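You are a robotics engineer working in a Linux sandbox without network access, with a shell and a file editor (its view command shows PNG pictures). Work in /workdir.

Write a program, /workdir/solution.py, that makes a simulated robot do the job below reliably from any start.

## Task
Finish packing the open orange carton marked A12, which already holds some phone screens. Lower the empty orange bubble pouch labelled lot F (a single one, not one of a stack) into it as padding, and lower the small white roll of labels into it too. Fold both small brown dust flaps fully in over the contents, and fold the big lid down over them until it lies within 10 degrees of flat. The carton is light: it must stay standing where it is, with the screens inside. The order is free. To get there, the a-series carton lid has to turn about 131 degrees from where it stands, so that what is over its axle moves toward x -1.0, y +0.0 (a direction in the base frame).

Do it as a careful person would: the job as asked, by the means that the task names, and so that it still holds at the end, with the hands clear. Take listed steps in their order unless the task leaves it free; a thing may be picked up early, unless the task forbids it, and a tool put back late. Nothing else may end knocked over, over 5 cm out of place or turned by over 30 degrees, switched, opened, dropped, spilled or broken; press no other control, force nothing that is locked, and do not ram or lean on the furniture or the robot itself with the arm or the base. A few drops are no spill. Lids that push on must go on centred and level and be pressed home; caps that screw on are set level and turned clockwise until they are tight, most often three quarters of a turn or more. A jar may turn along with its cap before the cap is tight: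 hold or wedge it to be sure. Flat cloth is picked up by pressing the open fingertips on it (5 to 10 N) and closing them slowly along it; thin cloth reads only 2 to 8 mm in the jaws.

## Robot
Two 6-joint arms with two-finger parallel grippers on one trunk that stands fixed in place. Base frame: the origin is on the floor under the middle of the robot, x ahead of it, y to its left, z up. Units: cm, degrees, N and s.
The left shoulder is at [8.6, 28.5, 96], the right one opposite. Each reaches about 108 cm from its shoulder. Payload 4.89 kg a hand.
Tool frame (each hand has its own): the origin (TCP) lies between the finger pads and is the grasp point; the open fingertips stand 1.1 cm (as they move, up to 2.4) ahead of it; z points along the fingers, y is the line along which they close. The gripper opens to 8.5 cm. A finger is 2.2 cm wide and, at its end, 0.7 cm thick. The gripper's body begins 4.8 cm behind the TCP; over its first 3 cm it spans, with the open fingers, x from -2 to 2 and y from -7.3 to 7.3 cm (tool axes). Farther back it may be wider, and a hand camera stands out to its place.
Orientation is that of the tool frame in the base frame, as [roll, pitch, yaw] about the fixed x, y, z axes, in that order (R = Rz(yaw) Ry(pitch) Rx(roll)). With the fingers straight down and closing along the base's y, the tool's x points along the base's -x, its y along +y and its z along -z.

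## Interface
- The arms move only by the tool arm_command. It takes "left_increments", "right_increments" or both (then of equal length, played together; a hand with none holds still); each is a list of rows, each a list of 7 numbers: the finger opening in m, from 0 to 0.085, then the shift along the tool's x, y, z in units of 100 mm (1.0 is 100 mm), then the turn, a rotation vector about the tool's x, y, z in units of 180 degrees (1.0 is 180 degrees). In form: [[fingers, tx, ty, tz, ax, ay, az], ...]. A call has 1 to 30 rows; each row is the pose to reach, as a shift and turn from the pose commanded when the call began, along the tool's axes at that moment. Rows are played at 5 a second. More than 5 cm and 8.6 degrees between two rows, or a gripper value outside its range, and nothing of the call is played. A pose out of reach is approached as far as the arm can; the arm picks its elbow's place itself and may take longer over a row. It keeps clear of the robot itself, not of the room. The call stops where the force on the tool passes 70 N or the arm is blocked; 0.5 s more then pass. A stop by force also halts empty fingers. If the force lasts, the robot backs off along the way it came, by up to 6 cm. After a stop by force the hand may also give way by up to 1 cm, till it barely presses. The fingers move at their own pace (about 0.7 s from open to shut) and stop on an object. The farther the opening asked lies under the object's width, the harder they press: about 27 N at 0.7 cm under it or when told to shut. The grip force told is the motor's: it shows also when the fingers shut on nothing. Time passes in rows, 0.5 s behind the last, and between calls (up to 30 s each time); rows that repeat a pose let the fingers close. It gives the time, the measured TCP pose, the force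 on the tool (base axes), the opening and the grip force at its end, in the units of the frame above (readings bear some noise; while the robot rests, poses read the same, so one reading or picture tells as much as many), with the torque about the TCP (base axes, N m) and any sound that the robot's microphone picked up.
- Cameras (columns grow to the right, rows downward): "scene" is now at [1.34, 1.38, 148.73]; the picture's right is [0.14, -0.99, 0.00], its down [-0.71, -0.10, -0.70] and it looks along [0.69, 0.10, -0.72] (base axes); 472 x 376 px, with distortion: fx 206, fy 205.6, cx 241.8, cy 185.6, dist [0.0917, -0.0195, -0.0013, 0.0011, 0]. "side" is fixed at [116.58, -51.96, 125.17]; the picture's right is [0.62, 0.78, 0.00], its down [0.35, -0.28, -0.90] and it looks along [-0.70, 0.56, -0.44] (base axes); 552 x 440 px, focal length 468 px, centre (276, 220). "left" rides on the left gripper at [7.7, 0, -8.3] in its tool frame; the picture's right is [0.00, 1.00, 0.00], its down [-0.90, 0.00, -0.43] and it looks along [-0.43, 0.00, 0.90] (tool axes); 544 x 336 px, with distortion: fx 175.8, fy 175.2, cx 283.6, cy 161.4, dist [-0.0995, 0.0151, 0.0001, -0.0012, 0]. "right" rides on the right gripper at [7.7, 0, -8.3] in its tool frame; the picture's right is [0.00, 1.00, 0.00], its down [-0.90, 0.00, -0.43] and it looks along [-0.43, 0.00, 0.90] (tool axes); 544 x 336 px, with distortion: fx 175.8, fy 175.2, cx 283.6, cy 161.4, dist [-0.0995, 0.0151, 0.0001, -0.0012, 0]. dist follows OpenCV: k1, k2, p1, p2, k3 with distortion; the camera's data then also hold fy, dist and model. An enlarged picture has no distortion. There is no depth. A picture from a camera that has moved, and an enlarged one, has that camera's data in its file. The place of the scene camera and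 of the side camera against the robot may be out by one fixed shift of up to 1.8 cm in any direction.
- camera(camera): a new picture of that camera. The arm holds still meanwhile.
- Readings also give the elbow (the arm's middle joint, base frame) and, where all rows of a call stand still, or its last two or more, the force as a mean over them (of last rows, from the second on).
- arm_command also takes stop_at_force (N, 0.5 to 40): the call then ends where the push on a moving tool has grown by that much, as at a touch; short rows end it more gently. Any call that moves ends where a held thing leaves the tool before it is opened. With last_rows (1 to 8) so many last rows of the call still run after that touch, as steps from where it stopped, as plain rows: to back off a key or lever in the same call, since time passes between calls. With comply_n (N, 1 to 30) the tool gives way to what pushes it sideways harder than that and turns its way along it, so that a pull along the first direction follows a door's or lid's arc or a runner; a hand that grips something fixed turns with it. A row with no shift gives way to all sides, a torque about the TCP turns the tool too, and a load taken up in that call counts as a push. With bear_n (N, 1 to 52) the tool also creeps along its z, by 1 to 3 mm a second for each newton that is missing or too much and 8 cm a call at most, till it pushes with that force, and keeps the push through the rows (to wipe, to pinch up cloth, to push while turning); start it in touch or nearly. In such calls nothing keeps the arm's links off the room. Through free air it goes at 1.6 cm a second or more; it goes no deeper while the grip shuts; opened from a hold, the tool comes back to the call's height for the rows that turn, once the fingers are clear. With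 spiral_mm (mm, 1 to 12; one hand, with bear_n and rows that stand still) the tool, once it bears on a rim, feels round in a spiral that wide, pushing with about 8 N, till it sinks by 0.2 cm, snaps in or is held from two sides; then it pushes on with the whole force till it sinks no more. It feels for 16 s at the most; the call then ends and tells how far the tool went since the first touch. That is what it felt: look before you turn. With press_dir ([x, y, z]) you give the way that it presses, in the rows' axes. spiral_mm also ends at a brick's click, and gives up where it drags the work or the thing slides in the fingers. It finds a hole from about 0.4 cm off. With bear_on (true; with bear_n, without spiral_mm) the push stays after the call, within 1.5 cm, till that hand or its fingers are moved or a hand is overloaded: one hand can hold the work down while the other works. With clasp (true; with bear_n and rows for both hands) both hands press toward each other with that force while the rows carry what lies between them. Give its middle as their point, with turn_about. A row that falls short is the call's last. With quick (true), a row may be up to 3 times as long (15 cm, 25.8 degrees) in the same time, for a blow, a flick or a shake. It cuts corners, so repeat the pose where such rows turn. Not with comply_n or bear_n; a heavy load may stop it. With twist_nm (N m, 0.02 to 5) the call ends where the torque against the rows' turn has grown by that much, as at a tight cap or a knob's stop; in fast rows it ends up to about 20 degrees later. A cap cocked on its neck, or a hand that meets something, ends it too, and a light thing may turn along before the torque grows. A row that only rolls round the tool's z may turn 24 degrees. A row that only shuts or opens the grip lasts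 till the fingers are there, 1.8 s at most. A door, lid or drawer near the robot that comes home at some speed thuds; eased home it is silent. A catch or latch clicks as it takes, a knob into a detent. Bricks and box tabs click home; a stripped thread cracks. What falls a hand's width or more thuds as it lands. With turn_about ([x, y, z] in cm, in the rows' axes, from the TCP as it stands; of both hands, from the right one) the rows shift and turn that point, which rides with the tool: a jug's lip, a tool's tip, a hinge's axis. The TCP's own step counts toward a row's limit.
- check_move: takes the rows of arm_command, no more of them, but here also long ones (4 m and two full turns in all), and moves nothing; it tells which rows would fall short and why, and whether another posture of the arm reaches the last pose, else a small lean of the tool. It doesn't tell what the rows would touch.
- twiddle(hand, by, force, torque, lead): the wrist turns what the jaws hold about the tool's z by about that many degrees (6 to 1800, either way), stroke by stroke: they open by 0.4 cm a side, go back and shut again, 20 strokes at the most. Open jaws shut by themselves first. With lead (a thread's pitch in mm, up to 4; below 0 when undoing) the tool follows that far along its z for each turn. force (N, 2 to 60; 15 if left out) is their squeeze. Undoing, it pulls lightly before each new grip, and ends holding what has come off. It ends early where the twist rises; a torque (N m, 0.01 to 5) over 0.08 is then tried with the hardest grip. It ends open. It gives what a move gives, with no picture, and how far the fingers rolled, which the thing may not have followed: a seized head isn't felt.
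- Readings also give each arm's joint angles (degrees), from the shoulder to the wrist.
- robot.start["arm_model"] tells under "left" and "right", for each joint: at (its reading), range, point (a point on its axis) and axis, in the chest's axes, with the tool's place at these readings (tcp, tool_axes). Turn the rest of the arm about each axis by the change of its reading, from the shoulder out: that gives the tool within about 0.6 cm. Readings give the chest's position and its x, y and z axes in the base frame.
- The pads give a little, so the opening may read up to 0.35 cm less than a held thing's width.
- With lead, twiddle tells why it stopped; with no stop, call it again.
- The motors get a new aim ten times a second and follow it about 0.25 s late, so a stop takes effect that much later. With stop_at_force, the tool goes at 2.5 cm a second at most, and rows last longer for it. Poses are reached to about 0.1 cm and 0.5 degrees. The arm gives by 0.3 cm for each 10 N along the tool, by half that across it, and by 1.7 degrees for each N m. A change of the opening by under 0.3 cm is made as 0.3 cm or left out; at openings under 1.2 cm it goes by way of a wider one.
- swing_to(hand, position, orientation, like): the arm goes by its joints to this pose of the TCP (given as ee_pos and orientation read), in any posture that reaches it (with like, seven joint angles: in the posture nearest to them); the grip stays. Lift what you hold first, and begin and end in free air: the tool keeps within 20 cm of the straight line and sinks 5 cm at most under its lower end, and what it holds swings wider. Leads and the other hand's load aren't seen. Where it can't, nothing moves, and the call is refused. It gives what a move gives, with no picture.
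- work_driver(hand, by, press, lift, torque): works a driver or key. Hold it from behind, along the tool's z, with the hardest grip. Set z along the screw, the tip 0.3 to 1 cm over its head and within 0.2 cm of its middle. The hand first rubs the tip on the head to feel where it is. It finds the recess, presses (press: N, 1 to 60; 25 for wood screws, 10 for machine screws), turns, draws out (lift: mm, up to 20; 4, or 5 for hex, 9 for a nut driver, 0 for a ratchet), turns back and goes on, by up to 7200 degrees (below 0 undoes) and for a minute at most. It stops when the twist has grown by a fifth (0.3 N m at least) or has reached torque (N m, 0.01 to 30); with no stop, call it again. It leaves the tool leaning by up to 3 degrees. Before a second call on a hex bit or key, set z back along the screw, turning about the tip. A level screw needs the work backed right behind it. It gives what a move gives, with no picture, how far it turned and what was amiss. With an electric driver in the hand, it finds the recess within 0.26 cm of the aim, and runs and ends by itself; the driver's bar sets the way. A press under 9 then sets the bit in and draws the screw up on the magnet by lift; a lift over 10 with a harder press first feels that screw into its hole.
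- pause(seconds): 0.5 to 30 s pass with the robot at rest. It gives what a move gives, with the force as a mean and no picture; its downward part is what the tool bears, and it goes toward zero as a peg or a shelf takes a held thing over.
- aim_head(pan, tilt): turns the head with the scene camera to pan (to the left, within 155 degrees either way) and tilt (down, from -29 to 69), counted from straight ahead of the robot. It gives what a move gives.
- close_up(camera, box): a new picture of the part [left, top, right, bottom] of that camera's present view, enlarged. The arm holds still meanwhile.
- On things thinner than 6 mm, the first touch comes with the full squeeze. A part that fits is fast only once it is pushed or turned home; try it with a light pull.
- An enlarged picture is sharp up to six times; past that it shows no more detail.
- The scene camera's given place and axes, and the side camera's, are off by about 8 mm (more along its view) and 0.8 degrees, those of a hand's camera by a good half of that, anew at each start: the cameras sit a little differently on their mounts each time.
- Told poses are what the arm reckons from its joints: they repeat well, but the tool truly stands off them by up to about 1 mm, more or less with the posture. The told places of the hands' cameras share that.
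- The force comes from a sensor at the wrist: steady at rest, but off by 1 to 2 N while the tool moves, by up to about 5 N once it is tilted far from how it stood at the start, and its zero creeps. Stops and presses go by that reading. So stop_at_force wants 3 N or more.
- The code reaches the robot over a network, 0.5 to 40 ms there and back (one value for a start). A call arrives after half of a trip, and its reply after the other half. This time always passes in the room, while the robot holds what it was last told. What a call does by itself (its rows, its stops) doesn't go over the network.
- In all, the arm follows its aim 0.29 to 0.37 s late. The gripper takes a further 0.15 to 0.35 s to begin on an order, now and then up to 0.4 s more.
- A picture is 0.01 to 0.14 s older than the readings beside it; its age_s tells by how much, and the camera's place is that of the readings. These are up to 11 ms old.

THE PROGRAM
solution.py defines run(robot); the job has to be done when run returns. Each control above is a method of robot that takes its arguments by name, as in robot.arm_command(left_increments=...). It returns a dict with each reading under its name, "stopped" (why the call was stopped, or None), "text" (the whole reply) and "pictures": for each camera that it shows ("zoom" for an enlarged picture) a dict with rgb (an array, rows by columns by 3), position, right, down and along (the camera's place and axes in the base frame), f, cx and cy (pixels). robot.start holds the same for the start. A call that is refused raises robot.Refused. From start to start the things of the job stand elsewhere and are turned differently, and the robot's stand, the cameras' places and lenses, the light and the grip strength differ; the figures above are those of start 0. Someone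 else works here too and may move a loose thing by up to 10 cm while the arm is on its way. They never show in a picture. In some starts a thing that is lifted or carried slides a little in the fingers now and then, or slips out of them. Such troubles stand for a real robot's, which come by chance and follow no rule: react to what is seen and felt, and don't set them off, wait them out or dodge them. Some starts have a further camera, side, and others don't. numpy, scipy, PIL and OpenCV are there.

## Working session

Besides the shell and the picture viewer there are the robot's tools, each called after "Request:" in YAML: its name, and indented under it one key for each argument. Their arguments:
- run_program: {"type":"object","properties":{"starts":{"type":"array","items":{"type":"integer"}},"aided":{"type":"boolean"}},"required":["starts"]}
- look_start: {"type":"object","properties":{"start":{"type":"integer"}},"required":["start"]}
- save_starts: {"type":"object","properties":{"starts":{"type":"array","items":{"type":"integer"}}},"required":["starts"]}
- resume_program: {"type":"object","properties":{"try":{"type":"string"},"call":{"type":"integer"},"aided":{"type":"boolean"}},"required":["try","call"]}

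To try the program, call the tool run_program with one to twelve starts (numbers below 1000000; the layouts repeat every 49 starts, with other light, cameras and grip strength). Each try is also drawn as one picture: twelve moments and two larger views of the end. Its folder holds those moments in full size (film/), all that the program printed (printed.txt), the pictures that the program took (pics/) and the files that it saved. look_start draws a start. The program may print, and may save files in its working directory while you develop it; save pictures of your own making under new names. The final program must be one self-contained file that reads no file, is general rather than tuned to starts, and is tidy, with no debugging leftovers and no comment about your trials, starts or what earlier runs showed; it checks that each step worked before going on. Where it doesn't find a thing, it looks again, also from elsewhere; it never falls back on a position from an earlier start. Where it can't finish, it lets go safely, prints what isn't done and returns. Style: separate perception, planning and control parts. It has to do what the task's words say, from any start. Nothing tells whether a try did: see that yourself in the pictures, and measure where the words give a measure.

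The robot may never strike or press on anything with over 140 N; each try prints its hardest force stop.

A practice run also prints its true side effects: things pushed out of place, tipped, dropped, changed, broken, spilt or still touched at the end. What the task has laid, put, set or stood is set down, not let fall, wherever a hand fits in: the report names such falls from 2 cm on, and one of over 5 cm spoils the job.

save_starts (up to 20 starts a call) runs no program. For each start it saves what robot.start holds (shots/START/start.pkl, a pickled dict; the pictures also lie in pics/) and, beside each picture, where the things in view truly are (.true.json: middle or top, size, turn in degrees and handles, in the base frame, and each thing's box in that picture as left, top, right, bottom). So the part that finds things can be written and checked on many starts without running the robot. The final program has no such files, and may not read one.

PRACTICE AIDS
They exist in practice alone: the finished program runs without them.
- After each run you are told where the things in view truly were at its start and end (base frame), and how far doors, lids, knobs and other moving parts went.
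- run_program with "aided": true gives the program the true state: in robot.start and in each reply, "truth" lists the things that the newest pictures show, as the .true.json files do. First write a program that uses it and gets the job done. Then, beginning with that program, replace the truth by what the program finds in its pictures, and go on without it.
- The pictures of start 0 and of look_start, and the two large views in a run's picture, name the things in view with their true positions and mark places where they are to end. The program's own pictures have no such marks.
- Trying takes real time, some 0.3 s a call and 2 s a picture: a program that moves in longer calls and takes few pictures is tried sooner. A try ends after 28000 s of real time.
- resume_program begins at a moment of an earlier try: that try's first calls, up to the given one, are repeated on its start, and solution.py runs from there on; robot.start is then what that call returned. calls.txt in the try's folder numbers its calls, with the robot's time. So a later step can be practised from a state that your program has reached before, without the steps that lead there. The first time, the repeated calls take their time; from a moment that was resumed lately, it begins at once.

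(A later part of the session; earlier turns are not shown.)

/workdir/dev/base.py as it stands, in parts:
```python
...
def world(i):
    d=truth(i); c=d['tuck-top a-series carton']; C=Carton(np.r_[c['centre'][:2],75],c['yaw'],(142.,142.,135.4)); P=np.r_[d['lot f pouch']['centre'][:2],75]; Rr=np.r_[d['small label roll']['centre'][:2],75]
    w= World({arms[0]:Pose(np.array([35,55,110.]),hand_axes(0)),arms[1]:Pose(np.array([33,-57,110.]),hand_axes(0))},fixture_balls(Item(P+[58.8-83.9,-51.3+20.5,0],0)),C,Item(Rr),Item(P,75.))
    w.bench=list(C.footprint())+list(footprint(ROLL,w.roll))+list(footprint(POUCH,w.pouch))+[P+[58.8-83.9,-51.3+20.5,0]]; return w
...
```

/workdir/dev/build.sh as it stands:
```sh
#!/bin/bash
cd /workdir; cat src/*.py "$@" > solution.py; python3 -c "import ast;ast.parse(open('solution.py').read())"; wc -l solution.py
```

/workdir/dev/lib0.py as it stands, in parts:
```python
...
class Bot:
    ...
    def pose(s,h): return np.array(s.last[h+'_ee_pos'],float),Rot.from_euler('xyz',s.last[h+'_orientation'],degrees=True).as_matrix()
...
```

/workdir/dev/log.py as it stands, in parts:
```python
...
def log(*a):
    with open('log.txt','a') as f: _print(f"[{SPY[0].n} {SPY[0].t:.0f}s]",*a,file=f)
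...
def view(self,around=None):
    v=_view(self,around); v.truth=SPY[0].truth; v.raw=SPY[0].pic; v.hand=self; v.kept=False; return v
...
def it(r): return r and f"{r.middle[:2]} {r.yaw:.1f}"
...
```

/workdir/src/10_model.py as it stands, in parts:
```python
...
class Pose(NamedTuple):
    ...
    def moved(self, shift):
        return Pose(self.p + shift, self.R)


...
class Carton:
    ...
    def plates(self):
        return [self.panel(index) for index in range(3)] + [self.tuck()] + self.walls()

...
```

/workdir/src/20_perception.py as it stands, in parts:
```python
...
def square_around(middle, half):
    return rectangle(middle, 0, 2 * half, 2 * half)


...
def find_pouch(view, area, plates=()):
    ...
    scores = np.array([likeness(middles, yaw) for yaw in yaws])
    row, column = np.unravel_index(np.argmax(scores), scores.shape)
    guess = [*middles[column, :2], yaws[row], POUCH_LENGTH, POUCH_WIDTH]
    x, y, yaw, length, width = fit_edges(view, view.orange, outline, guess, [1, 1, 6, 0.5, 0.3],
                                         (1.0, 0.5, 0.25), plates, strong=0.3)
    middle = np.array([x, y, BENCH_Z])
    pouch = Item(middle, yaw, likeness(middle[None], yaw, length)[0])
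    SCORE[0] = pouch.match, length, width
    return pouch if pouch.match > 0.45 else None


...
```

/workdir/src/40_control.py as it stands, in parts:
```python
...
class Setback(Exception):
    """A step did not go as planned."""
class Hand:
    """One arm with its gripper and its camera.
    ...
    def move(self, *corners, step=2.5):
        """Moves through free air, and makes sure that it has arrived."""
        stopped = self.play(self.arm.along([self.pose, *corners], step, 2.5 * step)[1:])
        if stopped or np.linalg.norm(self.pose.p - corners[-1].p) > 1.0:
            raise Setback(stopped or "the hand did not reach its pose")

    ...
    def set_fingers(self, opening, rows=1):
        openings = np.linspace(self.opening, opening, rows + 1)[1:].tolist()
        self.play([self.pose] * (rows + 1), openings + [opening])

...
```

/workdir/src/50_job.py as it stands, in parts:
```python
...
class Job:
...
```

```bash
cd /workdir; sed -i 's/return pouch if pouch.match > 0.45 else None/return pouch if pouch.match > 0.52 else None/' src/20_perception.py
cat > dev/exp.py <<'EOF'
_lift=Hand.lift; DONE=[]
def lift(self,load,pose):
    _lift(self,load,pose)
    k='p' if self.width<3 else 'r'
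    if k=='p' and DONE.count(k)<2:
        DONE.append(k); o=self.opening; self.set_fingers(6.); self.move(self.pose.moved(Z*3)); self.set_fingers(o); raise Setback('test drop')
Hand.lift=lift
EOF
dev/build.sh dev/log.py dev/exp.py
```

```text
1672 solution.py
```

Request:
run_program:
  starts: [7,35]
  aided: true

```text
start 7: the program ran to its end; ended at 305 s after 126 calls; force stops 0; side effects: none; picture: runs/021_start7/film.png
truly, at the start (base frame, cm): lot f pouch middle [83.9, -15.5, 75.4]; tuck-top a-series carton middle [73.2, 9.1, 80.1], turned 90.0 degrees; small label roll middle [64.3, -19.1, 76.8], turned 157.0 degrees; near dust flap of the a-series carton middle [84.5, 9.1, 86.7], turned to 142.1 degrees (shut 0.0, open 150.0); far dust flap of the a-series carton middle [61.9, 8.9, 86.7], turned to 142.1 degrees (shut 0.0, open 150.0); a-series carton lid middle [73.2, 17.8, 88.9], turned to 135.4 degrees (shut 0.0, open 175.0); a-series carton tuck flap middle [73.1, 20.7, 93.3], turned to 18.0 degrees (shut 4.0, open 90.0); lamp switch middle [76.1, -27.4, 129.3], turned to 12.0 degrees (shut -12.0, open 12.0); lamp head middle [80.1, -27.5, 128.8], turned to -72.0 degrees (shut 0.0, open -72.0)
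truly, at the end (base frame, cm): lot f pouch middle [72.8, 9.2, 81.5]; tuck-top a-series carton middle [73.2, 9.1, 80.1], turned 90.0 degrees; small label roll middle [73.1, 9.2, 78.2], turned -92.0 degrees; near dust flap of the a-series carton middle [80.5, 9.1, 85.2], turned to -5.0 degrees (shut 0.0, open 150.0); far dust flap of the a-series carton middle [65.9, 9.0, 85.2], turned to -5.0 degrees (shut 0.0, open 150.0); a-series carton lid middle [73.2, 9.3, 85.9], turned to 4.1 degrees (shut 0.0, open 175.0)
truly, parts that move: near dust flap of the a-series carton turns from 0 (shut) to 150 (open) degrees: 142.1 at the start, -5 to 142.2 on the way, -5 at the end; far dust flap of the a-series carton turns from 0 (shut) to 150 (open) degrees: 142.1 at the start, -5 to 142.3 on the way, -5 at the end; a-series carton lid turns from 0 (shut) to 175 (open) degrees: 135.4 at the start, 2.3 to 136.6 on the way, 4.1 at the end; a-series carton tuck flap turns from 4 (shut) to 90 (open) degrees: 18 at the start, 17.9 to 33.9 on the way, 23 at the end; lamp switch turns from -12 (shut) to 12 (open) degrees: 12 at the start, 12 to 12 on the way, 12 at the end; lamp head turns from 0 (shut) to -72 (open) degrees: -72 at the start, -72 to -72 on the way, -72 at the end; chair seat turns from 0 (shut) to 90 (open) degrees: 0 at the start, 0 to 0 on the way, 0 at the end
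Setback in lowering the label roll into the carton: the fingers met something on their way to the roll.
Setback in lowering the pouch into the carton: test drop.
Setback in lowering the pouch into the carton: test drop.
The carton is packed and shut.

start 35: the program ran to its end; ended at 365 s after 142 calls; force stops 0; side effects: none; picture: runs/021_start35/film.png
truly, at the start (base frame, cm): lot f pouch middle [88.9, -25.5, 75.4]; tuck-top a-series carton middle [82.8, -10.2, 80.1], turned 90.0 degrees; small label roll middle [70.2, -31.7, 76.8], turned 6.0 degrees; near dust flap of the a-series carton middle [94.1, -10.4, 86.7], turned to 142.1 degrees (shut 0.0, open 150.0); far dust flap of the a-series carton middle [71.5, -10.2, 86.7], turned to 142.1 degrees (shut 0.0, open 150.0); a-series carton lid middle [82.9, -1.5, 88.9], turned to 135.4 degrees (shut 0.0, open 175.0); lamp switch middle [81.1, -37.5, 129.3], turned to 12.0 degrees (shut -12.0, open 12.0); lamp head middle [85.1, -37.5, 128.8], turned to -72.0 degrees (shut 0.0, open -72.0); a-series carton tuck flap middle [82.9, 1.4, 93.3], turned to 18.0 degrees (shut 4.0, open 90.0)
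truly, at the end (base frame, cm): lot f pouch middle [82.8, -10.6, 80.5]; tuck-top a-series carton middle [82.8, -10.3, 80.1], turned 90.0 degrees; small label roll middle [85.6, -10.6, 78.2], turned 121.0 degrees; near dust flap of the a-series carton middle [90.1, -10.4, 85.2], turned to -5.0 degrees (shut 0.0, open 150.0); far dust flap of the a-series carton middle [75.4, -10.5, 85.2], turned to -5.0 degrees (shut 0.0, open 150.0); a-series carton lid middle [82.8, -10.2, 85.9], turned to 4.1 degrees (shut 0.0, open 175.0)
truly, parts that move: near dust flap of the a-series carton turns from 0 (shut) to 150 (open) degrees: 142.1 at the start, -5 to 142.1 on the way, -5 at the end; far dust flap of the a-series carton turns from 0 (shut) to 150 (open) degrees: 142.1 at the start, -5 to 142.2 on the way, -5 at the end; a-series carton lid turns from 0 (shut) to 175 (open) degrees: 135.4 at the start, 2.7 to 136.7 on the way, 4.1 at the end; lamp switch turns from -12 (shut) to 12 (open) degrees: 12 at the start, 12 to 12 on the way, 12 at the end; lamp head turns from 0 (shut) to -72 (open) degrees: -72 at the start, -72 to -72 on the way, -72 at the end; a-series carton tuck flap turns from 4 (shut) to 90 (open) degrees: 18 at the start, 17.9 to 31.1 on the way, 22.9 at the end; chair seat turns from 0 (shut) to 90 (open) degrees: 0 at the start, 0 to 0 on the way, 0 at the end; lighter button slides from 0 (shut) to 4 (open) mm: -0 at the start, -0 to -0 on the way, -0 at the end
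Setback in lowering the pouch into the carton: test drop.
Setback in lowering the pouch into the carton: test drop.
The carton is packed and shut.
```

```bash
cd /workdir; sed -n '6,26p' runs/021_start7/log.txt | cut -c1-150; grep -h "roll" runs/020_start7/log.txt | head -4 | cut -c1-120;  echo; grep -E "plan|packed|top8" runs/021_start35/log.txt runs/021_start7/log.txt -h | sed 's/carton.*R\[/R[/; s/C\[.*//' | cut -c1-140 | uniq -f2 | head -30; tail -5 runs/021_start35/log.txt | cut -c1-100
```

```text
[11 23s] plan roll left 0.0 [ 64.33 -19.12  77.4 ] -40/10/0 > [73.07  9.05 78.9 ] 90/10/0
[14 34s] roll left [ 64.32 -19.09] 0.0 0.89 ERR [0.02 0.01] 0.0
[16 38s]  feel left True [ 61.54 -16.72  79.69] goal [ 61.87 -17.04  77.4 ] F [-0.8 -0.2  1.2] w 8.51
[16 38s] PRINT Setback in lowering the label roll into the carton: the fingers met something on their way to the roll.
[17 40s] plan roll left 0.2 [ 64.32 -19.09  77.4 ] -20/10/0 > [73.07  9.05 78.9 ] 90/10/0
[20 47s] roll left [ 68.35 -11.89] 0.0 0.88 ERR [-0.05  0.01] 0.0
[20 47s] plan roll left 0.1 [ 68.35 -11.89  77.4 ] -20/10/0 > [73.07  9.05 78.9 ] 90/10/0
[23 54s] roll left [ 68.38 -11.9 ] 0.0 0.92 ERR [-0.02 -0.  ] 0.0
[25 59s]  feel left False [ 65.41 -10.75  77.35] goal [ 65.37 -10.81  77.4 ] F [-0.1  0.2  0. ] w 8.51
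[26 62s]  feel left False [ 68.33 -11.94  77.38] goal [ 68.38 -11.9   77.4 ] F [-0.5  0.3 -0.1] w 8.51
[27 63s]  fingers left 7.1 -> 8.0 [-0.1 -0.5  0. ]
[31 77s]  feel left True [73.11  9.02 78.94] goal [73.07  9.05 77.9 ] F [-0.3 -0.2  0.3] w 8.0
[36 83s] carton left [73.08  9.06] 90.5 [142. 141. 130.] [0.53] ERR [-0.12 -0.04] -0.1 R[73.1, 9.1, 78.2] P[83.9, -15.5, 75.4] top75.8 C[73.2, 9.1, 80
[36 83s] roll left [73.02  9.02] 0.0 1.0 ERR [-0.08 -0.08] 0.0
[36 83s] packed roll True 1.0
[36 83s] plan pouch left 1.2 [ 84.26 -15.76  77.72] -15/25/0 > [73.08  9.04 83.54] 90/25/0
[39 89s] pouch left [ 83.82 -15.8 ] 75.2 [ 0.84 18.44  9.45] ERR [-0.08 -0.3 ] 0.2
[41 98s]  feel left True [ 84.16 -15.92  77.4 ] goal [ 84.13 -15.88  76.52] F [-0.5 -0.3  2.6] w 7.04
[42 102s]  bear left [ 83.87 -15.82  78.2 ] [ 0.7 -0.2  7.2] 0.99
[43 103s]  fingers left 0 -> 0.99 [ 0.6 -0.1  7. ]
[47 110s] PRINT Setback in lowering the pouch into the carton: test drop.
[8 17s] roll left [ 64.33 -19.12] 0.0 0.87 ERR [ 0.03 -0.02] 0.0
[11 24s] plan roll left 0.0 [ 64.33 -19.12  77.4 ] -40/10/0 > [73.06  9.05 78.9 ] 90/10/0
[14 35s] roll left [ 64.32 -19.09] 0.0 0.89 ERR [0.02 0.01] 0.0
[22 48s] PRINT Setback in lowering the label roll into the carton: test drop.

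[14 29s] plan roll right 10.5 [ 70.46 -31.67  77.4 ] -40/5/0 > [ 84.66 -10.16  80.33] 78/6/-25
[32 74s] packed roll True 0.98
[32 74s] plan pouch slide right 1.2 [ 88.67 -25.58  78.2 ] -15/35/0 [-18.  -3.]
[39 99s] plan pouch right 3.2 [ 71.45 -28.93  77.64] 164/-15/0 > [ 82.3  -10.54  83.47] 92/-15/-10
[57 136s] packed pouch False 0.0
[64 153s] plan pouch right 5.6 [ 71.84 -28.83  77.64] 158/-15/0 > [ 82.3  -10.54  83.47] 92/-15/-10
[84 199s] packed pouch False 0.0
[88 212s] plan pouch right 4.8 [ 71.32 -28.84  77.57] 148/-10/0 > [ 82.08 -10.75  83.37] 92/-11/-15
[108 264s] R[85.6, -10.6, 78.2] P[82.8, -10.6, 80.5] top83.2 
[108 264s] packed pouch True 0.5
[118 293s] R[85.6, -10.6, 78.2] P[82.8, -10.6, 80.5] top83.2 
[142 365s] PRINT The carton is packed and shut.
[11 23s] plan roll left 0.0 [ 64.33 -19.12  77.4 ] -40/10/0 > [73.07  9.05 78.9 ] 90/10/0
[17 40s] plan roll left 0.2 [ 64.32 -19.09  77.4 ] -20/10/0 > [73.07  9.05 78.9 ] 90/10/0
[20 47s] plan roll left 0.1 [ 68.35 -11.89  77.4 ] -20/10/0 > [73.07  9.05 78.9 ] 90/10/0
[36 83s] packed roll True 1.0
[36 83s] plan pouch left 1.2 [ 84.26 -15.76  77.72] -15/25/0 > [73.08  9.04 83.54] 90/25/0
[53 119s] packed pouch False 0.0
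[56 123s] plan pouch left 4.0 [ 85.73 -14.92  77.72] 176/-25/0 > [73.09  9.05 83.54] -90/-25/0
[74 167s] packed pouch False 0.0
[77 171s] plan pouch left 3.4 [ 85.85 -13.49  77.72] -1/25/0 > [73.05  9.05 83.54] 90/25/0
[94 212s] R[73.1, 9.2, 78.2] P[72.8, 9.2, 81.5] top84.5 
[94 212s] packed pouch True 0.68
[104 239s] R[73.1, 9.2, 78.2] P[72.8, 9.2, 81.5] top84.5 
[126 305s] PRINT The carton is packed and shut.
[134 348s]  feel left False [ 82.74 -12.39  89.53] goal [ 82.71 -12.38  89.54] F [ 0.7 -0.1  0.3] w 
[135 351s]  feel left True [ 82.71 -12.43  88.38] goal [ 82.74 -12.39  86.73] F [ 1.  -0.5  1.2] w 0
[140 356s] carton left [ 82.8  -10.24] 90.5 [-4. -3.  5.] [0.49] ERR [0.   0.06] 0.5 R[85.6, -10.6, 
[140 356s] angle 2 6.0 [0.85 0.26]
[142 365s] PRINT The carton is packed and shut.
```

```bash
cd /workdir; grep -h "roll left" runs/020_start7/log.txt | head -5 | cut -c1-100; cat > dev/exp.py <<'EOF'
_td=Job.touch_down
def touch_down(self,hand,pose,thing):
    _td(self,hand,pose,thing); it_=getattr(self.world,thing); log('CONTACT',it(it_))
    self.finders[thing](hand.view(),square_around(it_.middle,12),self.world.carton.plates())
Job.touch_down=touch_down
EOF
dev/build.sh dev/log.py dev/exp.py
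```

```text
[8 17s] roll left [ 64.33 -19.12] 0.0 0.87 ERR [ 0.03 -0.02] 0.0
[11 24s] plan roll left 0.0 [ 64.33 -19.12  77.4 ] -40/10/0 > [73.06  9.05 78.9 ] 90/10/0
[14 35s] roll left [ 64.32 -19.09] 0.0 0.89 ERR [0.02 0.01] 0.0
[28 57s] roll left None [0.54] 
[31 62s] roll left [ 63.25 -18.09] 0.0 0.87 ERR [0.05 0.01] 0.0
1670 solution.py
```

Request:
run_program:
  starts: [1002,1010,1024,1025,1033,1047]
  aided: true

```text
start 1002: the program ran to its end; ended at 231 s after 98 calls; force stops 0; side effects: none; picture: runs/022_start1002/film.png
truly, at the start (base frame, cm): lot f pouch middle [78.9, -20.5, 75.4]; tuck-top a-series carton middle [70.0, 10.0, 80.1], turned 0.0 degrees; small label roll middle [62.4, -27.7, 76.8], turned 140.0 degrees; near dust flap of the a-series carton middle [69.9, -1.3, 86.7], turned to 142.1 degrees (shut 0.0, open 150.0); far dust flap of the a-series carton middle [69.9, 21.3, 86.7], turned to 142.1 degrees (shut 0.0, open 150.0); a-series carton lid middle [78.7, 10.0, 88.9], turned to 135.4 degrees (shut 0.0, open 175.0); lamp head middle [75.1, -32.5, 128.8], turned to -72.0 degrees (shut 0.0, open -72.0); a-series carton tuck flap middle [81.6, 10.0, 93.3], turned to 18.0 degrees (shut 4.0, open 90.0)
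truly, at the end (base frame, cm): lot f pouch middle [70.0, 10.3, 81.2]; tuck-top a-series carton middle [70.0, 10.0, 80.1], turned 0.0 degrees; small label roll middle [70.3, 9.9, 78.2], turned 177.0 degrees; near dust flap of the a-series carton middle [69.9, 2.7, 85.2], turned to -5.0 degrees (shut 0.0, open 150.0); far dust flap of the a-series carton middle [69.9, 17.3, 85.2], turned to -5.0 degrees (shut 0.0, open 150.0); a-series carton lid middle [70.2, 10.0, 85.9], turned to 4.1 degrees (shut 0.0, open 175.0); sticker scrap middle [57.3, -61.0, 75.0], turned -80.0 degrees
truly, parts that move: near dust flap of the a-series carton turns from 0 (shut) to 150 (open) degrees: 142.1 at the start, -5 to 142.2 on the way, -5 at the end; far dust flap of the a-series carton turns from 0 (shut) to 150 (open) degrees: 142.1 at the start, -5 to 142.2 on the way, -5 at the end; a-series carton lid turns from 0 (shut) to 175 (open) degrees: 135.4 at the start, 2.4 to 136.1 on the way, 4.1 at the end; lamp head turns from 0 (shut) to -72 (open) degrees: -72 at the start, -72 to -72 on the way, -72 at the end; a-series carton tuck flap turns from 4 (shut) to 90 (open) degrees: 18 at the start, 17.9 to 33.6 on the way, 22.9 at the end; lamp switch turns from -12 (shut) to 12 (open) degrees: 12 at the start, 12 to 12 on the way, 12 at the end; lighter button slides from 0 (shut) to 4 (open) mm: -0 at the start, -0 to -0 on the way, -0 at the end; chair seat turns from 0 (shut) to 90 (open) degrees: 0 at the start, 0 to 0 on the way, 0 at the end
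Setback in lowering the label roll into the carton: stopped in row 3 (right hand): the held thing left the tool; the commanded pose is now the measured one.
The carton is packed and shut.

start 1010: the program ran to its end; ended at 254 s after 96 calls; force stops 0; side effects: none; picture: runs/022_start1010/film.png
truly, at the start (base frame, cm): lot f pouch middle [88.9, -25.5, 75.4]; tuck-top a-series carton middle [80.0, 5.0, 80.1], turned 0.0 degrees; small label roll middle [70.5, -12.8, 76.8], turned -108.0 degrees; near dust flap of the a-series carton middle [79.9, -6.3, 86.7], turned to 142.1 degrees (shut 0.0, open 150.0); far dust flap of the a-series carton middle [79.9, 16.3, 86.7], turned to 142.1 degrees (shut 0.0, open 150.0); a-series carton lid middle [88.7, 5.0, 88.9], turned to 135.4 degrees (shut 0.0, open 175.0); lamp switch middle [81.1, -37.5, 129.3], turned to 12.0 degrees (shut -12.0, open 12.0); lamp head middle [85.1, -37.5, 128.8], turned to -72.0 degrees (shut 0.0, open -72.0)
truly, at the end (base frame, cm): lot f pouch middle [79.8, 5.6, 81.1]; tuck-top a-series carton middle [80.0, 5.0, 80.1], turned 0.0 degrees; small label roll middle [80.1, 5.0, 78.2], turned -128.0 degrees; near dust flap of the a-series carton middle [79.9, -2.4, 85.2], turned to -5.0 degrees (shut 0.0, open 150.0); far dust flap of the a-series carton middle [79.9, 12.3, 85.2], turned to -5.0 degrees (shut 0.0, open 150.0); a-series carton lid middle [80.2, 5.0, 85.9], turned to 4.2 degrees (shut 0.0, open 175.0)
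truly, parts that move: near dust flap of the a-series carton turns from 0 (shut) to 150 (open) degrees: 142.1 at the start, -5 to 142.2 on the way, -5 at the end; far dust flap of the a-series carton turns from 0 (shut) to 150 (open) degrees: 142.1 at the start, -5 to 142.3 on the way, -5 at the end; a-series carton lid turns from 0 (shut) to 175 (open) degrees: 135.4 at the start, 2.5 to 136.1 on the way, 4.2 at the end; lamp switch turns from -12 (shut) to 12 (open) degrees: 12 at the start, 12 to 12 on the way, 12 at the end; lamp head turns from 0 (shut) to -72 (open) degrees: -72 at the start, -72 to -72 on the way, -72 at the end; a-series carton tuck flap turns from 4 (shut) to 90 (open) degrees: 18 at the start, 17.9 to 32.6 on the way, 22.7 at the end; chair seat turns from 0 (shut) to 90 (open) degrees: 0 at the start, 0 to 0 on the way, 0 at the end; tester switch turns from -12 (shut) to 12 (open) degrees: -12 at the start, -12 to -12 on the way, -12 at the end
Setback in lowering the pouch into the carton: the pouch is not where it was.
The carton is packed and shut.

start 1024: the program ran to its end; ended at 500 s after 157 calls; force stops 0; side effects: none; picture: runs/022_start1024/film.png
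truly, at the start (base frame, cm): lot f pouch middle [88.9, -20.5, 75.4]; tuck-top a-series carton middle [76.0, -6.2, 80.1], turned -180.0 degrees; small label roll middle [74.6, -22.9, 76.8], turned 46.0 degrees; near dust flap of the a-series carton middle [76.1, 5.1, 86.7], turned to 142.1 degrees (shut 0.0, open 150.0); far dust flap of the a-series carton middle [76.2, -17.5, 86.7], turned to 142.1 degrees (shut 0.0, open 150.0); a-series carton lid middle [67.3, -6.3, 88.9], turned to 135.4 degrees (shut 0.0, open 175.0); a-series carton tuck flap middle [64.4, -6.3, 93.3], turned to 18.0 degrees (shut 4.0, open 90.0); lamp head middle [85.1, -32.5, 128.8], turned to -72.0 degrees (shut 0.0, open -72.0); lot f phone screen middle [76.0, -6.2, 76.3], turned -180.0 degrees
truly, at the end (base frame, cm): lot f pouch middle [76.0, -5.6, 80.0]; tuck-top a-series carton middle [76.0, -6.2, 80.1], turned -180.0 degrees; small label roll middle [76.2, -9.4, 78.2], turned -136.0 degrees; near dust flap of the a-series carton middle [76.1, 1.1, 85.2], turned to -5.0 degrees (shut 0.0, open 150.0); far dust flap of the a-series carton middle [76.2, -13.6, 85.2], turned to -5.0 degrees (shut 0.0, open 150.0); a-series carton lid middle [75.8, -6.2, 85.9], turned to 4.1 degrees (shut 0.0, open 175.0)
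truly, parts that move: near dust flap of the a-series carton turns from 0 (shut) to 150 (open) degrees: 142.1 at the start, -5 to 142.2 on the way, -5 at the end; far dust flap of the a-series carton turns from 0 (shut) to 150 (open) degrees: 142.1 at the start, -5 to 142.3 on the way, -5 at the end; a-series carton lid turns from 0 (shut) to 175 (open) degrees: 135.4 at the start, 2.5 to 136.2 on the way, 4.1 at the end; a-series carton tuck flap turns from 4 (shut) to 90 (open) degrees: 18 at the start, 17.9 to 32.4 on the way, 23 at the end; lamp head turns from 0 (shut) to -72 (open) degrees: -72 at the start, -72 to -72 on the way, -72 at the end; lamp switch turns from -12 (shut) to 12 (open) degrees: 12 at the start, 12 to 12 on the way, 12 at the end; chair seat turns from 0 (shut) to 90 (open) degrees: 0 at the start, 0 to 0 on the way, 0 at the end; lighter button slides from 0 (shut) to 4 (open) mm: -0 at the start, -0 to -0 on the way, -0 at the end
The carton is packed and shut.

start 1025: the program ran to its end; ended at 260 s after 91 calls; force stops 0; side effects: none; picture: runs/022_start1025/film.png
truly, at the start (base frame, cm): lot f pouch middle [83.9, -20.5, 75.4]; tuck-top a-series carton middle [77.2, 15.9, 80.1], turned -180.0 degrees; small label roll middle [65.6, -26.4, 76.8], turned 51.0 degrees; near dust flap of the a-series carton middle [77.2, 27.2, 86.7], turned to 142.1 degrees (shut 0.0, open 150.0); far dust flap of the a-series carton middle [77.4, 4.6, 86.7], turned to 142.1 degrees (shut 0.0, open 150.0); a-series carton lid middle [68.5, 15.8, 88.9], turned to 135.4 degrees (shut 0.0, open 175.0); a-series carton tuck flap middle [65.6, 15.8, 93.3], turned to 18.0 degrees (shut 4.0, open 90.0); lamp head middle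 [80.1, -32.5, 128.8], turned to -72.0 degrees (shut 0.0, open -72.0); lot f phone screen middle [77.2, 15.9, 76.3], turned -179.0 degrees
truly, at the end (base frame, cm): lot f pouch middle [77.0, 15.6, 81.2]; tuck-top a-series carton middle [77.2, 16.0, 80.1], turned -179.0 degrees; small label roll middle [77.1, 15.9, 78.2], turned -78.0 degrees; near dust flap of the a-series carton middle [77.2, 23.3, 85.2], turned to -5.0 degrees (shut 0.0, open 150.0); far dust flap of the a-series carton middle [77.4, 8.6, 85.2], turned to -5.0 degrees (shut 0.0, open 150.0); a-series carton lid middle [77.0, 16.0, 85.9], turned to 4.1 degrees (shut 0.0, open 175.0)
truly, parts that move: near dust flap of the a-series carton turns from 0 (shut) to 150 (open) degrees: 142.1 at the start, -5 to 142.2 on the way, -5 at the end; far dust flap of the a-series carton turns from 0 (shut) to 150 (open) degrees: 142.1 at the start, -5 to 142.3 on the way, -5 at the end; a-series carton lid turns from 0 (shut) to 175 (open) degrees: 135.4 at the start, 2.5 to 136.2 on the way, 4.1 at the end; a-series carton tuck flap turns from 4 (shut) to 90 (open) degrees: 18 at the start, 17.9 to 32.7 on the way, 23 at the end; lamp head turns from 0 (shut) to -72 (open) degrees: -72 at the start, -72 to -72 on the way, -72 at the end; lamp switch turns from -12 (shut) to 12 (open) degrees: 12 at the start, 12 to 12 on the way, 12 at the end; chair seat turns from 0 (shut) to 90 (open) degrees: 0 at the start, 0 to 0 on the way, 0 at the end
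The carton is packed and shut.

start 1033: the program ran to its end; ended at 305 s after 118 calls; force stops 0; side effects: none; picture: runs/022_start1033/film.png
truly, at the start (base frame, cm): lot f pouch middle [88.9, -25.5, 75.4]; tuck-top a-series carton middle [80.0, 5.0, 80.1], turned 0.0 degrees; small label roll middle [68.4, 1.1, 76.8], turned 172.0 degrees; near dust flap of the a-series carton middle [79.9, -6.3, 86.7], turned to 142.1 degrees (shut 0.0, open 150.0); far dust flap of the a-series carton middle [79.9, 16.3, 86.7], turned to 142.1 degrees (shut 0.0, open 150.0); a-series carton lid middle [88.7, 5.0, 88.9], turned to 135.4 degrees (shut 0.0, open 175.0)
truly, at the end (base frame, cm): lot f pouch middle [79.8, 5.2, 81.0]; tuck-top a-series carton middle [79.8, 5.0, 80.1], turned 0.0 degrees; small label roll middle [80.0, 5.0, 78.2], turned 132.0 degrees; near dust flap of the a-series carton middle [79.6, -2.3, 85.2], turned to -5.0 degrees (shut 0.0, open 150.0); far dust flap of the a-series carton middle [79.7, 12.3, 85.2], turned to -5.0 degrees (shut 0.0, open 150.0); a-series carton lid middle [79.9, 5.0, 85.9], turned to 4.1 degrees (shut 0.0, open 175.0)
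truly, parts that move: near dust flap of the a-series carton turns from 0 (shut) to 150 (open) degrees: 142.1 at the start, -5 to 142.2 on the way, -5 at the end; far dust flap of the a-series carton turns from 0 (shut) to 150 (open) degrees: 142.1 at the start, -5 to 142.3 on the way, -5 at the end; a-series carton lid turns from 0 (shut) to 175 (open) degrees: 135.4 at the start, 2.3 to 144.5 on the way, 4.1 at the end; a-series carton tuck flap turns from 4 (shut) to 90 (open) degrees: 18 at the start, 16.7 to 33.7 on the way, 22.9 at the end; chair seat turns from 0 (shut) to 90 (open) degrees: 0 at the start, 0 to 0 on the way, 0 at the end; tester switch turns from -12 (shut) to 12 (open) degrees: -12 at the start, -12 to -12 on the way, -12 at the end; test key slides from 0 (shut) to 2 (open) mm: -0 at the start, -0 to -0 on the way, -0 at the end
Setback in folding down the lid: the carton is not seen where it was.
Setback in folding down the lid: it is not seen lying flat.
The carton is packed and shut.

start 1047: the program ran to its end; ended at 210 s after 82 calls; force stops 0; side effects: none; picture: runs/022_start1047/film.png
truly, at the start (base frame, cm): lot f pouch middle [78.9, -20.5, 75.4]; tuck-top a-series carton middle [70.0, 10.0, 80.1], turned 0.0 degrees; small label roll middle [58.1, -7.4, 76.8], turned 91.0 degrees; near dust flap of the a-series carton middle [69.9, -1.3, 86.7], turned to 142.1 degrees (shut 0.0, open 150.0); far dust flap of the a-series carton middle [69.9, 21.3, 86.7], turned to 142.1 degrees (shut 0.0, open 150.0); a-series carton lid middle [78.7, 10.0, 88.9], turned to 135.4 degrees (shut 0.0, open 175.0); a-series carton tuck flap middle [81.6, 10.0, 93.3], turned to 18.0 degrees (shut 4.0, open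 90.0); protective film middle [70.1, 10.3, 76.4], its own corners [[66.5, 2.1, 76.4], [73.5, 2.1, 76.5], [73.5, 17.9, 76.4], [66.5, 17.9, 76.4]], 100% lying open; lot f phone screen middle [70.0, 10.0, 76.3], turned 0.0 degrees
truly, at the end (base frame, cm): lot f pouch middle [70.2, 10.0, 81.1]; tuck-top a-series carton middle [70.0, 10.0, 80.1], turned 0.0 degrees; small label roll middle [70.2, 9.9, 78.2], turned 71.0 degrees; near dust flap of the a-series carton middle [69.9, 2.7, 85.2], turned to -5.0 degrees (shut 0.0, open 150.0); far dust flap of the a-series carton middle [69.9, 17.3, 85.2], turned to -5.0 degrees (shut 0.0, open 150.0); a-series carton lid middle [70.2, 10.0, 85.9], turned to 4.2 degrees (shut 0.0, open 175.0); sticker scrap middle [57.3, -61.1, 75.0], turned -80.0 degrees
truly, parts that move: near dust flap of the a-series carton turns from 0 (shut) to 150 (open) degrees: 142.1 at the start, -5 to 142.1 on the way, -5 at the end; far dust flap of the a-series carton turns from 0 (shut) to 150 (open) degrees: 142.1 at the start, -5 to 142.2 on the way, -5 at the end; a-series carton lid turns from 0 (shut) to 175 (open) degrees: 135.4 at the start, 2.3 to 136.1 on the way, 4.2 at the end; a-series carton tuck flap turns from 4 (shut) to 90 (open) degrees: 18 at the start, 17.9 to 34.4 on the way, 22.7 at the end; lamp switch turns from -12 (shut) to 12 (open) degrees: 12 at the start, 12 to 12 on the way, 12 at the end; lamp head turns from 0 (shut) to -72 (open) degrees: -72 at the start, -72 to -72 on the way, -72 at the end; chair seat turns from 0 (shut) to 90 (open) degrees: 0 at the start, 0 to 0 on the way, 0 at the end; tester switch turns from -12 (shut) to 12 (open) degrees: -12 at the start, -12 to -12 on the way, -12 at the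 end
The carton is packed and shut.
```

```bash
cd /workdir; ls runs | tail -20; wc -l src/*.py dev/log.py dev/exp.py; cat dev/exp.py; for s in 1002 1010 1024 1025 1033 1047; do echo == $s; grep -E "CONTACT|Setback" runs/022_start$s/log.txt; done
```

```text
017_start45
017_start53
017_start57
017_start62
017_start96
018_start0
018_start35
018_start4
018_start44
019_start62
020_start20
020_start7
021_start35
021_start7
022_start1002
022_start1010
022_start1024
022_start1025
022_start1033
022_start1047
  332 src/10_model.py
  365 src/20_perception.py
  462 src/30_planning.py
  112 src/40_control.py
  312 src/50_job.py
   82 dev/log.py
    5 dev/exp.py
 1670 total
_td=Job.touch_down
def touch_down(self,hand,pose,thing):
    _td(self,hand,pose,thing); it_=getattr(self.world,thing); log('CONTACT',it(it_))
    self.finders[thing](hand.view(),square_around(it_.middle,12),self.world.carton.plates())
Job.touch_down=touch_down
== 1002
[20 50s] PRINT Setback in lowering the label roll into the carton: stopped in row 3 (right hand): the held thing left the tool; the commanded pose is now the measured one.
[52 123s] CONTACT [ 78.67 -20.77] 74.9
== 1010
[34 87s] CONTACT [ 88.89 -25.6 ] 74.2
[41 96s] PRINT Setback in lowering the pouch into the carton: the pouch is not where it was.
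[51 132s] CONTACT [ 79.69 -19.66] 74.4
== 1024
[26 73s] CONTACT [ 74.32 -23.12] 0.0
[64 196s] CONTACT [ 87.56 -26.08] 75.0
[83 264s] CONTACT [ 88.81 -23.84] 76.4
[92 291s] CONTACT [ 88.73 -29.54] 76.6
[105 330s] CONTACT [ 70.97 -29.74] 76.4
== 1025
[34 93s] CONTACT [ 83.91 -20.81] 75.0
[44 122s] CONTACT [ 74.99 -20.59] 71.7
== 1033
[17 47s] CONTACT [68.42  1.  ] 0.0
[43 114s] CONTACT [ 88.86 -25.69] 74.6
[52 132s] CONTACT [ 79.68 -22.78] 75.0
[99 251s] PRINT Setback in folding down the lid: the carton is not seen where it was.
[108 269s] PRINT Setback in folding down the lid: it is not seen lying flat.
== 1047
[36 98s] CONTACT [ 78.78 -20.78] 74.3
```

```bash
cd /workdir; cat src/50_job.py
```

```text
# ======================================================================================
# The job
# ======================================================================================

ATTEMPTS = 6
SHUT_ANGLE = 9.0
CLEAR_MATCH = 0.62
PARKING = {"left": Pose(np.array([35.0, 55.0, 110.0]), hand_axes(0)),
           "right": Pose(np.array([33.0, -57.0, 110.0]), hand_axes(0))}
LAMP_VIEWS = [camera_pose(np.array(at), yaw, 72) for at, yaw in (([35, -3, 110], -47), ([38, 12, 112], -55))]
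FRONT_VIEWS = [camera_pose(np.array(at), yaw, 38) for at, yaw in (
    ([45, -2, 119], -5), ([40, -16, 112], -15), ([50, 22, 116], -25))]
BENCH_SPOTS = np.array([[x, y, BENCH_Z] for x, y in ((86, -15), (68, -20), (68, 15), (90, 18))])


class Job:
    def __init__(self, robot):
        self.left, self.right = hands = [Hand(robot, name) for name in ("left", "right")]
        self.hands = {hand.arm: hand for hand in hands}
        self.world = World({hand.arm: PARKING[hand.name] for hand in hands})
        self.active = self.left
        self.finders = {ROLL: find_roll, POUCH: find_pouch}
        self.lifted = set()
        self.source = None      # of what is held: the poses from its grasp back into free air

    # ---- getting about

    def poses(self):
        return {arm: hand.pose for arm, hand in self.hands.items()}

    def travel(self, hand, goal):
        self.active = hand
        space = Space(hand.arm, replace(self.world, hands=self.poses()), hand.opening, hand.load)
        corners = Router(space, hand.pose, goal).route()
        if corners is None and not len(hand.load):
            out, back = (Router(space, *ends).route() for ends in (
                (hand.pose, PARKING[hand.name]), (PARKING[hand.name], goal)))
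            corners = out and back and out + back
        if corners is None:
            self.world.mishaps.append(goal)
            raise Setback("there is no free way for the arm")
        for corner in corners:
            hand.move_clear(corner)

    def park(self, hand):
        if np.linalg.norm(hand.pose.p - PARKING[hand.name].p) > 2:
            self.travel(hand, PARKING[hand.name])

    def bring(self, arm, goal, opening):
        """Parks the other hand and takes this one to goal."""
        hand = self.hands[arm]
        self.park(self.right if hand is self.left else self.left)
        if opening < hand.opening:
            hand.set_fingers(opening)
        self.travel(hand, goal)
        if opening > hand.opening:
            hand.set_fingers(opening)
        return hand

    def look_from_best(self, target, distance, slant, yaw=None):
        look = cheapest(looks(self.world, self.poses(), target, distance, slant, yaw))
        if look is None:
            raise Setback("there is no pose to look from")
        return self.bring(look.arm, look.pose, OPEN)

    # ---- finding the things

    def survey(self):
        if not len(self.world.fixtures):
            self.locate_fixtures()
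        self.world.carton = None
        self.search(ROLL, POUCH)
        self.inspect_carton()

    def locate_fixtures(self):
        for hand in (self.right, self.left):
            hand.move_clear(hand.pose.moved(X * min(0, 40 - hand.pose.p[0])))
        self.right.move_clear(PARKING["right"])
        for pose in LAMP_VIEWS:
            self.left.move_clear(pose)
            lamp = find_lamp(self.left.view())
            if lamp:
                self.world.fixtures = fixture_balls(lamp)
                self.world.bench.append(lamp.middle)
                return
        raise Setback("the lamp, which the arms must keep off, is not to be seen")

    def bench_views(self):
        """Pictures from the front until the carton is found, then from over it and around it."""
        for pose in FRONT_VIEWS:
            view = self.bring(self.left.arm, pose, OPEN).view(WORK_AREA)
            carton = self.world.carton or find_carton(view)
            if carton:
                break
        else:
            raise Setback("the carton cannot be found")
        self.remember("carton", carton)
        yield view
        for spot in [carton.middle, *BENCH_SPOTS]:
            look = cheapest(looks(self.world, self.poses(), spot, 36, 14))
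            if look:
                yield self.bring(look.arm, look.pose, OPEN).view(WORK_AREA)

    def search(self, *things):
        """Looks on until the things are clearly seen, and keeps the best sighting of each."""
        sightings = {thing: [] for thing in things}
        for view in self.bench_views():
            for thing, items in sightings.items():
                if not any(item.match > CLEAR_MATCH for item in items):
                    items += filter(None, [self.finders[thing](view, WORK_AREA, self.world.carton.plates())])
            if all(any(item.match > CLEAR_MATCH for item in items) for items in sightings.values()):
                break
        for thing, items in sightings.items():
            if not items:
                raise Setback(f"the {thing} cannot be found")
            self.remember(thing, max(items, key=lambda item: item.match))

    def remember(self, thing, found):
        setattr(self.world, thing, found)
        self.world.bench += list(found.footprint() if thing == "carton" else footprint(thing, found))

    def inspect_carton(self, slant=14):
        """Measures the carton from near by, and returns the picture."""
        carton = self.world.carton
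        hand = self.look_from_best(carton.middle + Z * CARTON_HEIGHT, 26, slant, carton.yaw)
        view = hand.view(np.array([plate.point(a, b) for plate in carton.plates()
                                   for a in (-1.3, 1.3) for b in (-1.3, 1.3)]))
        found = find_carton(view, carton)
        if found is None:
            raise Setback("the carton is not seen where it was")
        self.remember("carton", found)
        return view

    def drift(self, hand, thing):
        """Looks at a thing from where the hand hovers; returns how far and how much it has moved."""
        before = getattr(self.world, thing)
        view = hand.view(square_around(before.middle, 16))
        now = self.finders[thing](view, square_around(before.middle, 12), self.world.carton.plates())
        if now is None:
            setattr(self.world, thing, None)
            raise Setback(f"the {thing} is not where it was")
        self.remember(thing, now)
        return now.middle - before.middle, wrap(2 * (now.yaw - before.yaw)) / 2

    # ---- packing

    def pack(self, thing):
        if thing in self.lifted and is_packed(self.inspect_carton(), self.world.carton, thing):
            return
        hand, transfer = self.approach(thing)
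        load = (self.grip_roll if thing == ROLL else self.grip_pouch)(hand, transfer.grasp.approach)
        self.source = [hand.pose, *transfer.grasp.approach[-2::-1]]
        self.lifted.add(thing)
        setattr(self.world, thing, None)
        hand.lift(load, transfer.grasp.lifted)
        self.lower(hand, thing, transfer.placing.lowering)
        if not is_packed(self.inspect_carton(), self.world.carton, thing):
            raise Setback(f"the {thing} is not seen in the carton")

    def approach(self, thing):
        """Brings a hand over the thing, after sliding it to a better place if need be."""
        slides_left = 4
        for _ in range(10):
            if getattr(self.world, thing) is None:
                self.search(thing)
            plan = plan_packing(self.world, thing, may_slide=slides_left > 0)
            if plan is None:
                setattr(self.world, thing, None)
                raise Setback(f"the {thing} is out of reach")
            if isinstance(plan, Slide):
                hand = self.bring(plan.arm, plan.hover, SLIDE_OPENING if thing == ROLL else OPEN)
            else:
                hand = self.bring(plan.grasp.arm, plan.grasp.approach[0], OPEN)
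            pivot = getattr(self.world, thing).middle
            shift, twist = self.drift(hand, thing)
            if np.linalg.norm(shift) > 0.8 or abs(twist) > 4:
                continue

            def corrected(pose):
                return Pose(pivot + shift + turn(Z, twist) @ (pose.p - pivot), turn(Z, twist) @ pose.R)

            if isinstance(plan, Transfer):
                return hand, plan._replace(grasp=plan.grasp._replace(
                    approach=list(map(corrected, plan.grasp.approach)), lifted=corrected(plan.grasp.lifted)))
            self.slide(hand, thing, plan._replace(touch=corrected(plan.touch)))
            slides_left -= 1
        raise Setback(f"the {thing} does not stay where it is seen")

    def touch_down(self, hand, pose, thing):
        """Lowers the fingertips onto a thing whose top they should meet at pose."""
        if not hand.feel(pose.moved(Z * 3), pose.moved(-Z * 1.2)):
            raise Setback(f"the fingers did not meet the {thing}")
        if hand.pose.p[2] > pose.p[2] + 2.0:
            raise Setback(f"the fingers met something higher than the {thing}")

    def slide(self, hand, thing, plan):
        hand.set_fingers(SLIDE_OPENING)
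        self.touch_down(hand, plan.touch, thing)
        hand.bear(hand.arm.between(hand.pose, hand.pose.moved(plan.shift), step=0.75), 4)
        self.world = shifted(self.world, thing, plan.shift)
        hand.move_clear(hand.pose.moved(plan.lift))

    def grip_roll(self, hand, approach):
        _, halfway, beside, grasp = approach
        hand.move(halfway)
        if hand.feel(beside, force=5) or hand.feel(grasp, force=5):
            raise Setback("the fingers met something on their way to the roll")
        hand.set_fingers(2 * ROLL_RADIUS - 0.9)
        if hand.width < 2 * ROLL_RADIUS - 0.5:
            hand.set_fingers(OPEN)
            hand.move(beside)
            raise Setback("the fingers did not close across the roll's middle")
        return roll_balls(self.world.roll.middle)

    def grip_pouch(self, hand, approach):
        hand.set_fingers(PINCH_OPENING)
        self.touch_down(hand, approach[-1], POUCH)
        self.finders[POUCH] = find_creased_pouch
        hand.pinch()
        if hand.width < 0.5:
            hand.set_fingers(POUCH_RELEASE)
            raise Setback("the fingers gathered no fold of the pouch")
        return hanging_pouch_balls(self.world.pouch.middle, self.world.pouch.yaw + 90)

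    def lower(self, hand, thing, lowering):
        above, rest = lowering[0], lowering[-1]
        self.travel(hand, above)
        if not hand.feel(rest.moved(-Z * 1.0), force=4, step=0.45):
            raise Setback(f"the {thing} did not touch down in the carton")
        if hand.pose.p[2] > rest.p[2] + 2.5:
            raise Setback(f"the {thing} caught on the carton")
        self.let_go(hand)
        hand.move_clear(above, step=1.2)

    def let_go(self, hand):
        hand.release(OPEN if hand.width > ROLL_RADIUS else POUCH_RELEASE)

    def put_back(self, hand):
        """Carries what is held back the way it came, and sets it down where it lay."""
        while len(hand.trail) > 1:
            hand.move(hand.trail[-1], step=1.5)
            hand.trail.pop()
        grasp, *way_out = self.source
        hand.move(hand.trail[0], grasp.moved(Z * 1.5), step=1.5)
        hand.feel(grasp.moved(-Z * 1.0), force=4, step=0.3)
        self.let_go(hand)
        hand.move(*way_out, step=1.5)
        hand.trail = way_out[-1:]

    # ---- shutting

    def shut(self, index):
        fold = plan_fold(self.world, index)
        if fold is None:
            self.inspect_carton()
            raise Setback("it is out of reach")
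        hand = self.bring(fold.arm, fold.hover, fold.opening)
        if hand.feel(*fold.sweep, force=7, step=0.5):
            raise Setback("the finger met resistance")
        hand.feel(hand.pose.moved(-Z * (2.8 if index == Carton.LID else 1.6)), force=4, step=0.2)
        hand.move_clear(hand.pose.moved(Z * 6))
        before = self.world.carton.angles[index]
        self.world.carton = self.world.carton.with_angle(index, 0)
        view = self.inspect_carton(slant=35)
        angle = panel_angle(view, self.world.carton, index)
        if angle is None or angle > SHUT_ANGLE:
            self.world.carton = self.world.carton.with_angle(index, before if angle is None else angle)
            raise Setback("it is not seen lying flat")

    # ---- the whole

    def steps(self):
        return [("finding the things", self.survey),
                ("lowering the label roll into the carton", lambda: self.pack(ROLL)),
                ("lowering the pouch into the carton", lambda: self.pack(POUCH)),
                ("folding in the first dust flap", lambda: self.shut(0)),
                ("folding in the second dust flap", lambda: self.shut(1)),
                ("folding down the lid", lambda: self.shut(Carton.LID))]

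    def recover(self):
        """Sets down what is still held, and takes the hand back into free air."""
        hand = self.active
        if len(hand.load) and hand.grips():
            self.put_back(hand)
        hand.load = NO_LOAD
        if np.linalg.norm(hand.pose.p - hand.trail[-1].p) > 1:
            hand.move_clear(hand.trail[-1], step=1.5)

    def withdraw(self):
        self.park(self.active)

    def attempt(self, name, step):
        for _ in range(ATTEMPTS):
            try:
                self.recover()
                step()
                return True
            except Setback as setback:
                print(f"Setback in {name}: {setback}.")
                self.world.mishaps.append(self.active.pose)
        return False


def run(robot):
    job = Job(robot)
    steps = job.steps()
    while steps and job.attempt(*steps[0]):
        steps.pop(0)
    job.attempt("taking the hands clear", job.withdraw)
    print("Not done: " + "; ".join(name for name, _ in steps) + "." if steps else "The carton is packed and shut.")
```

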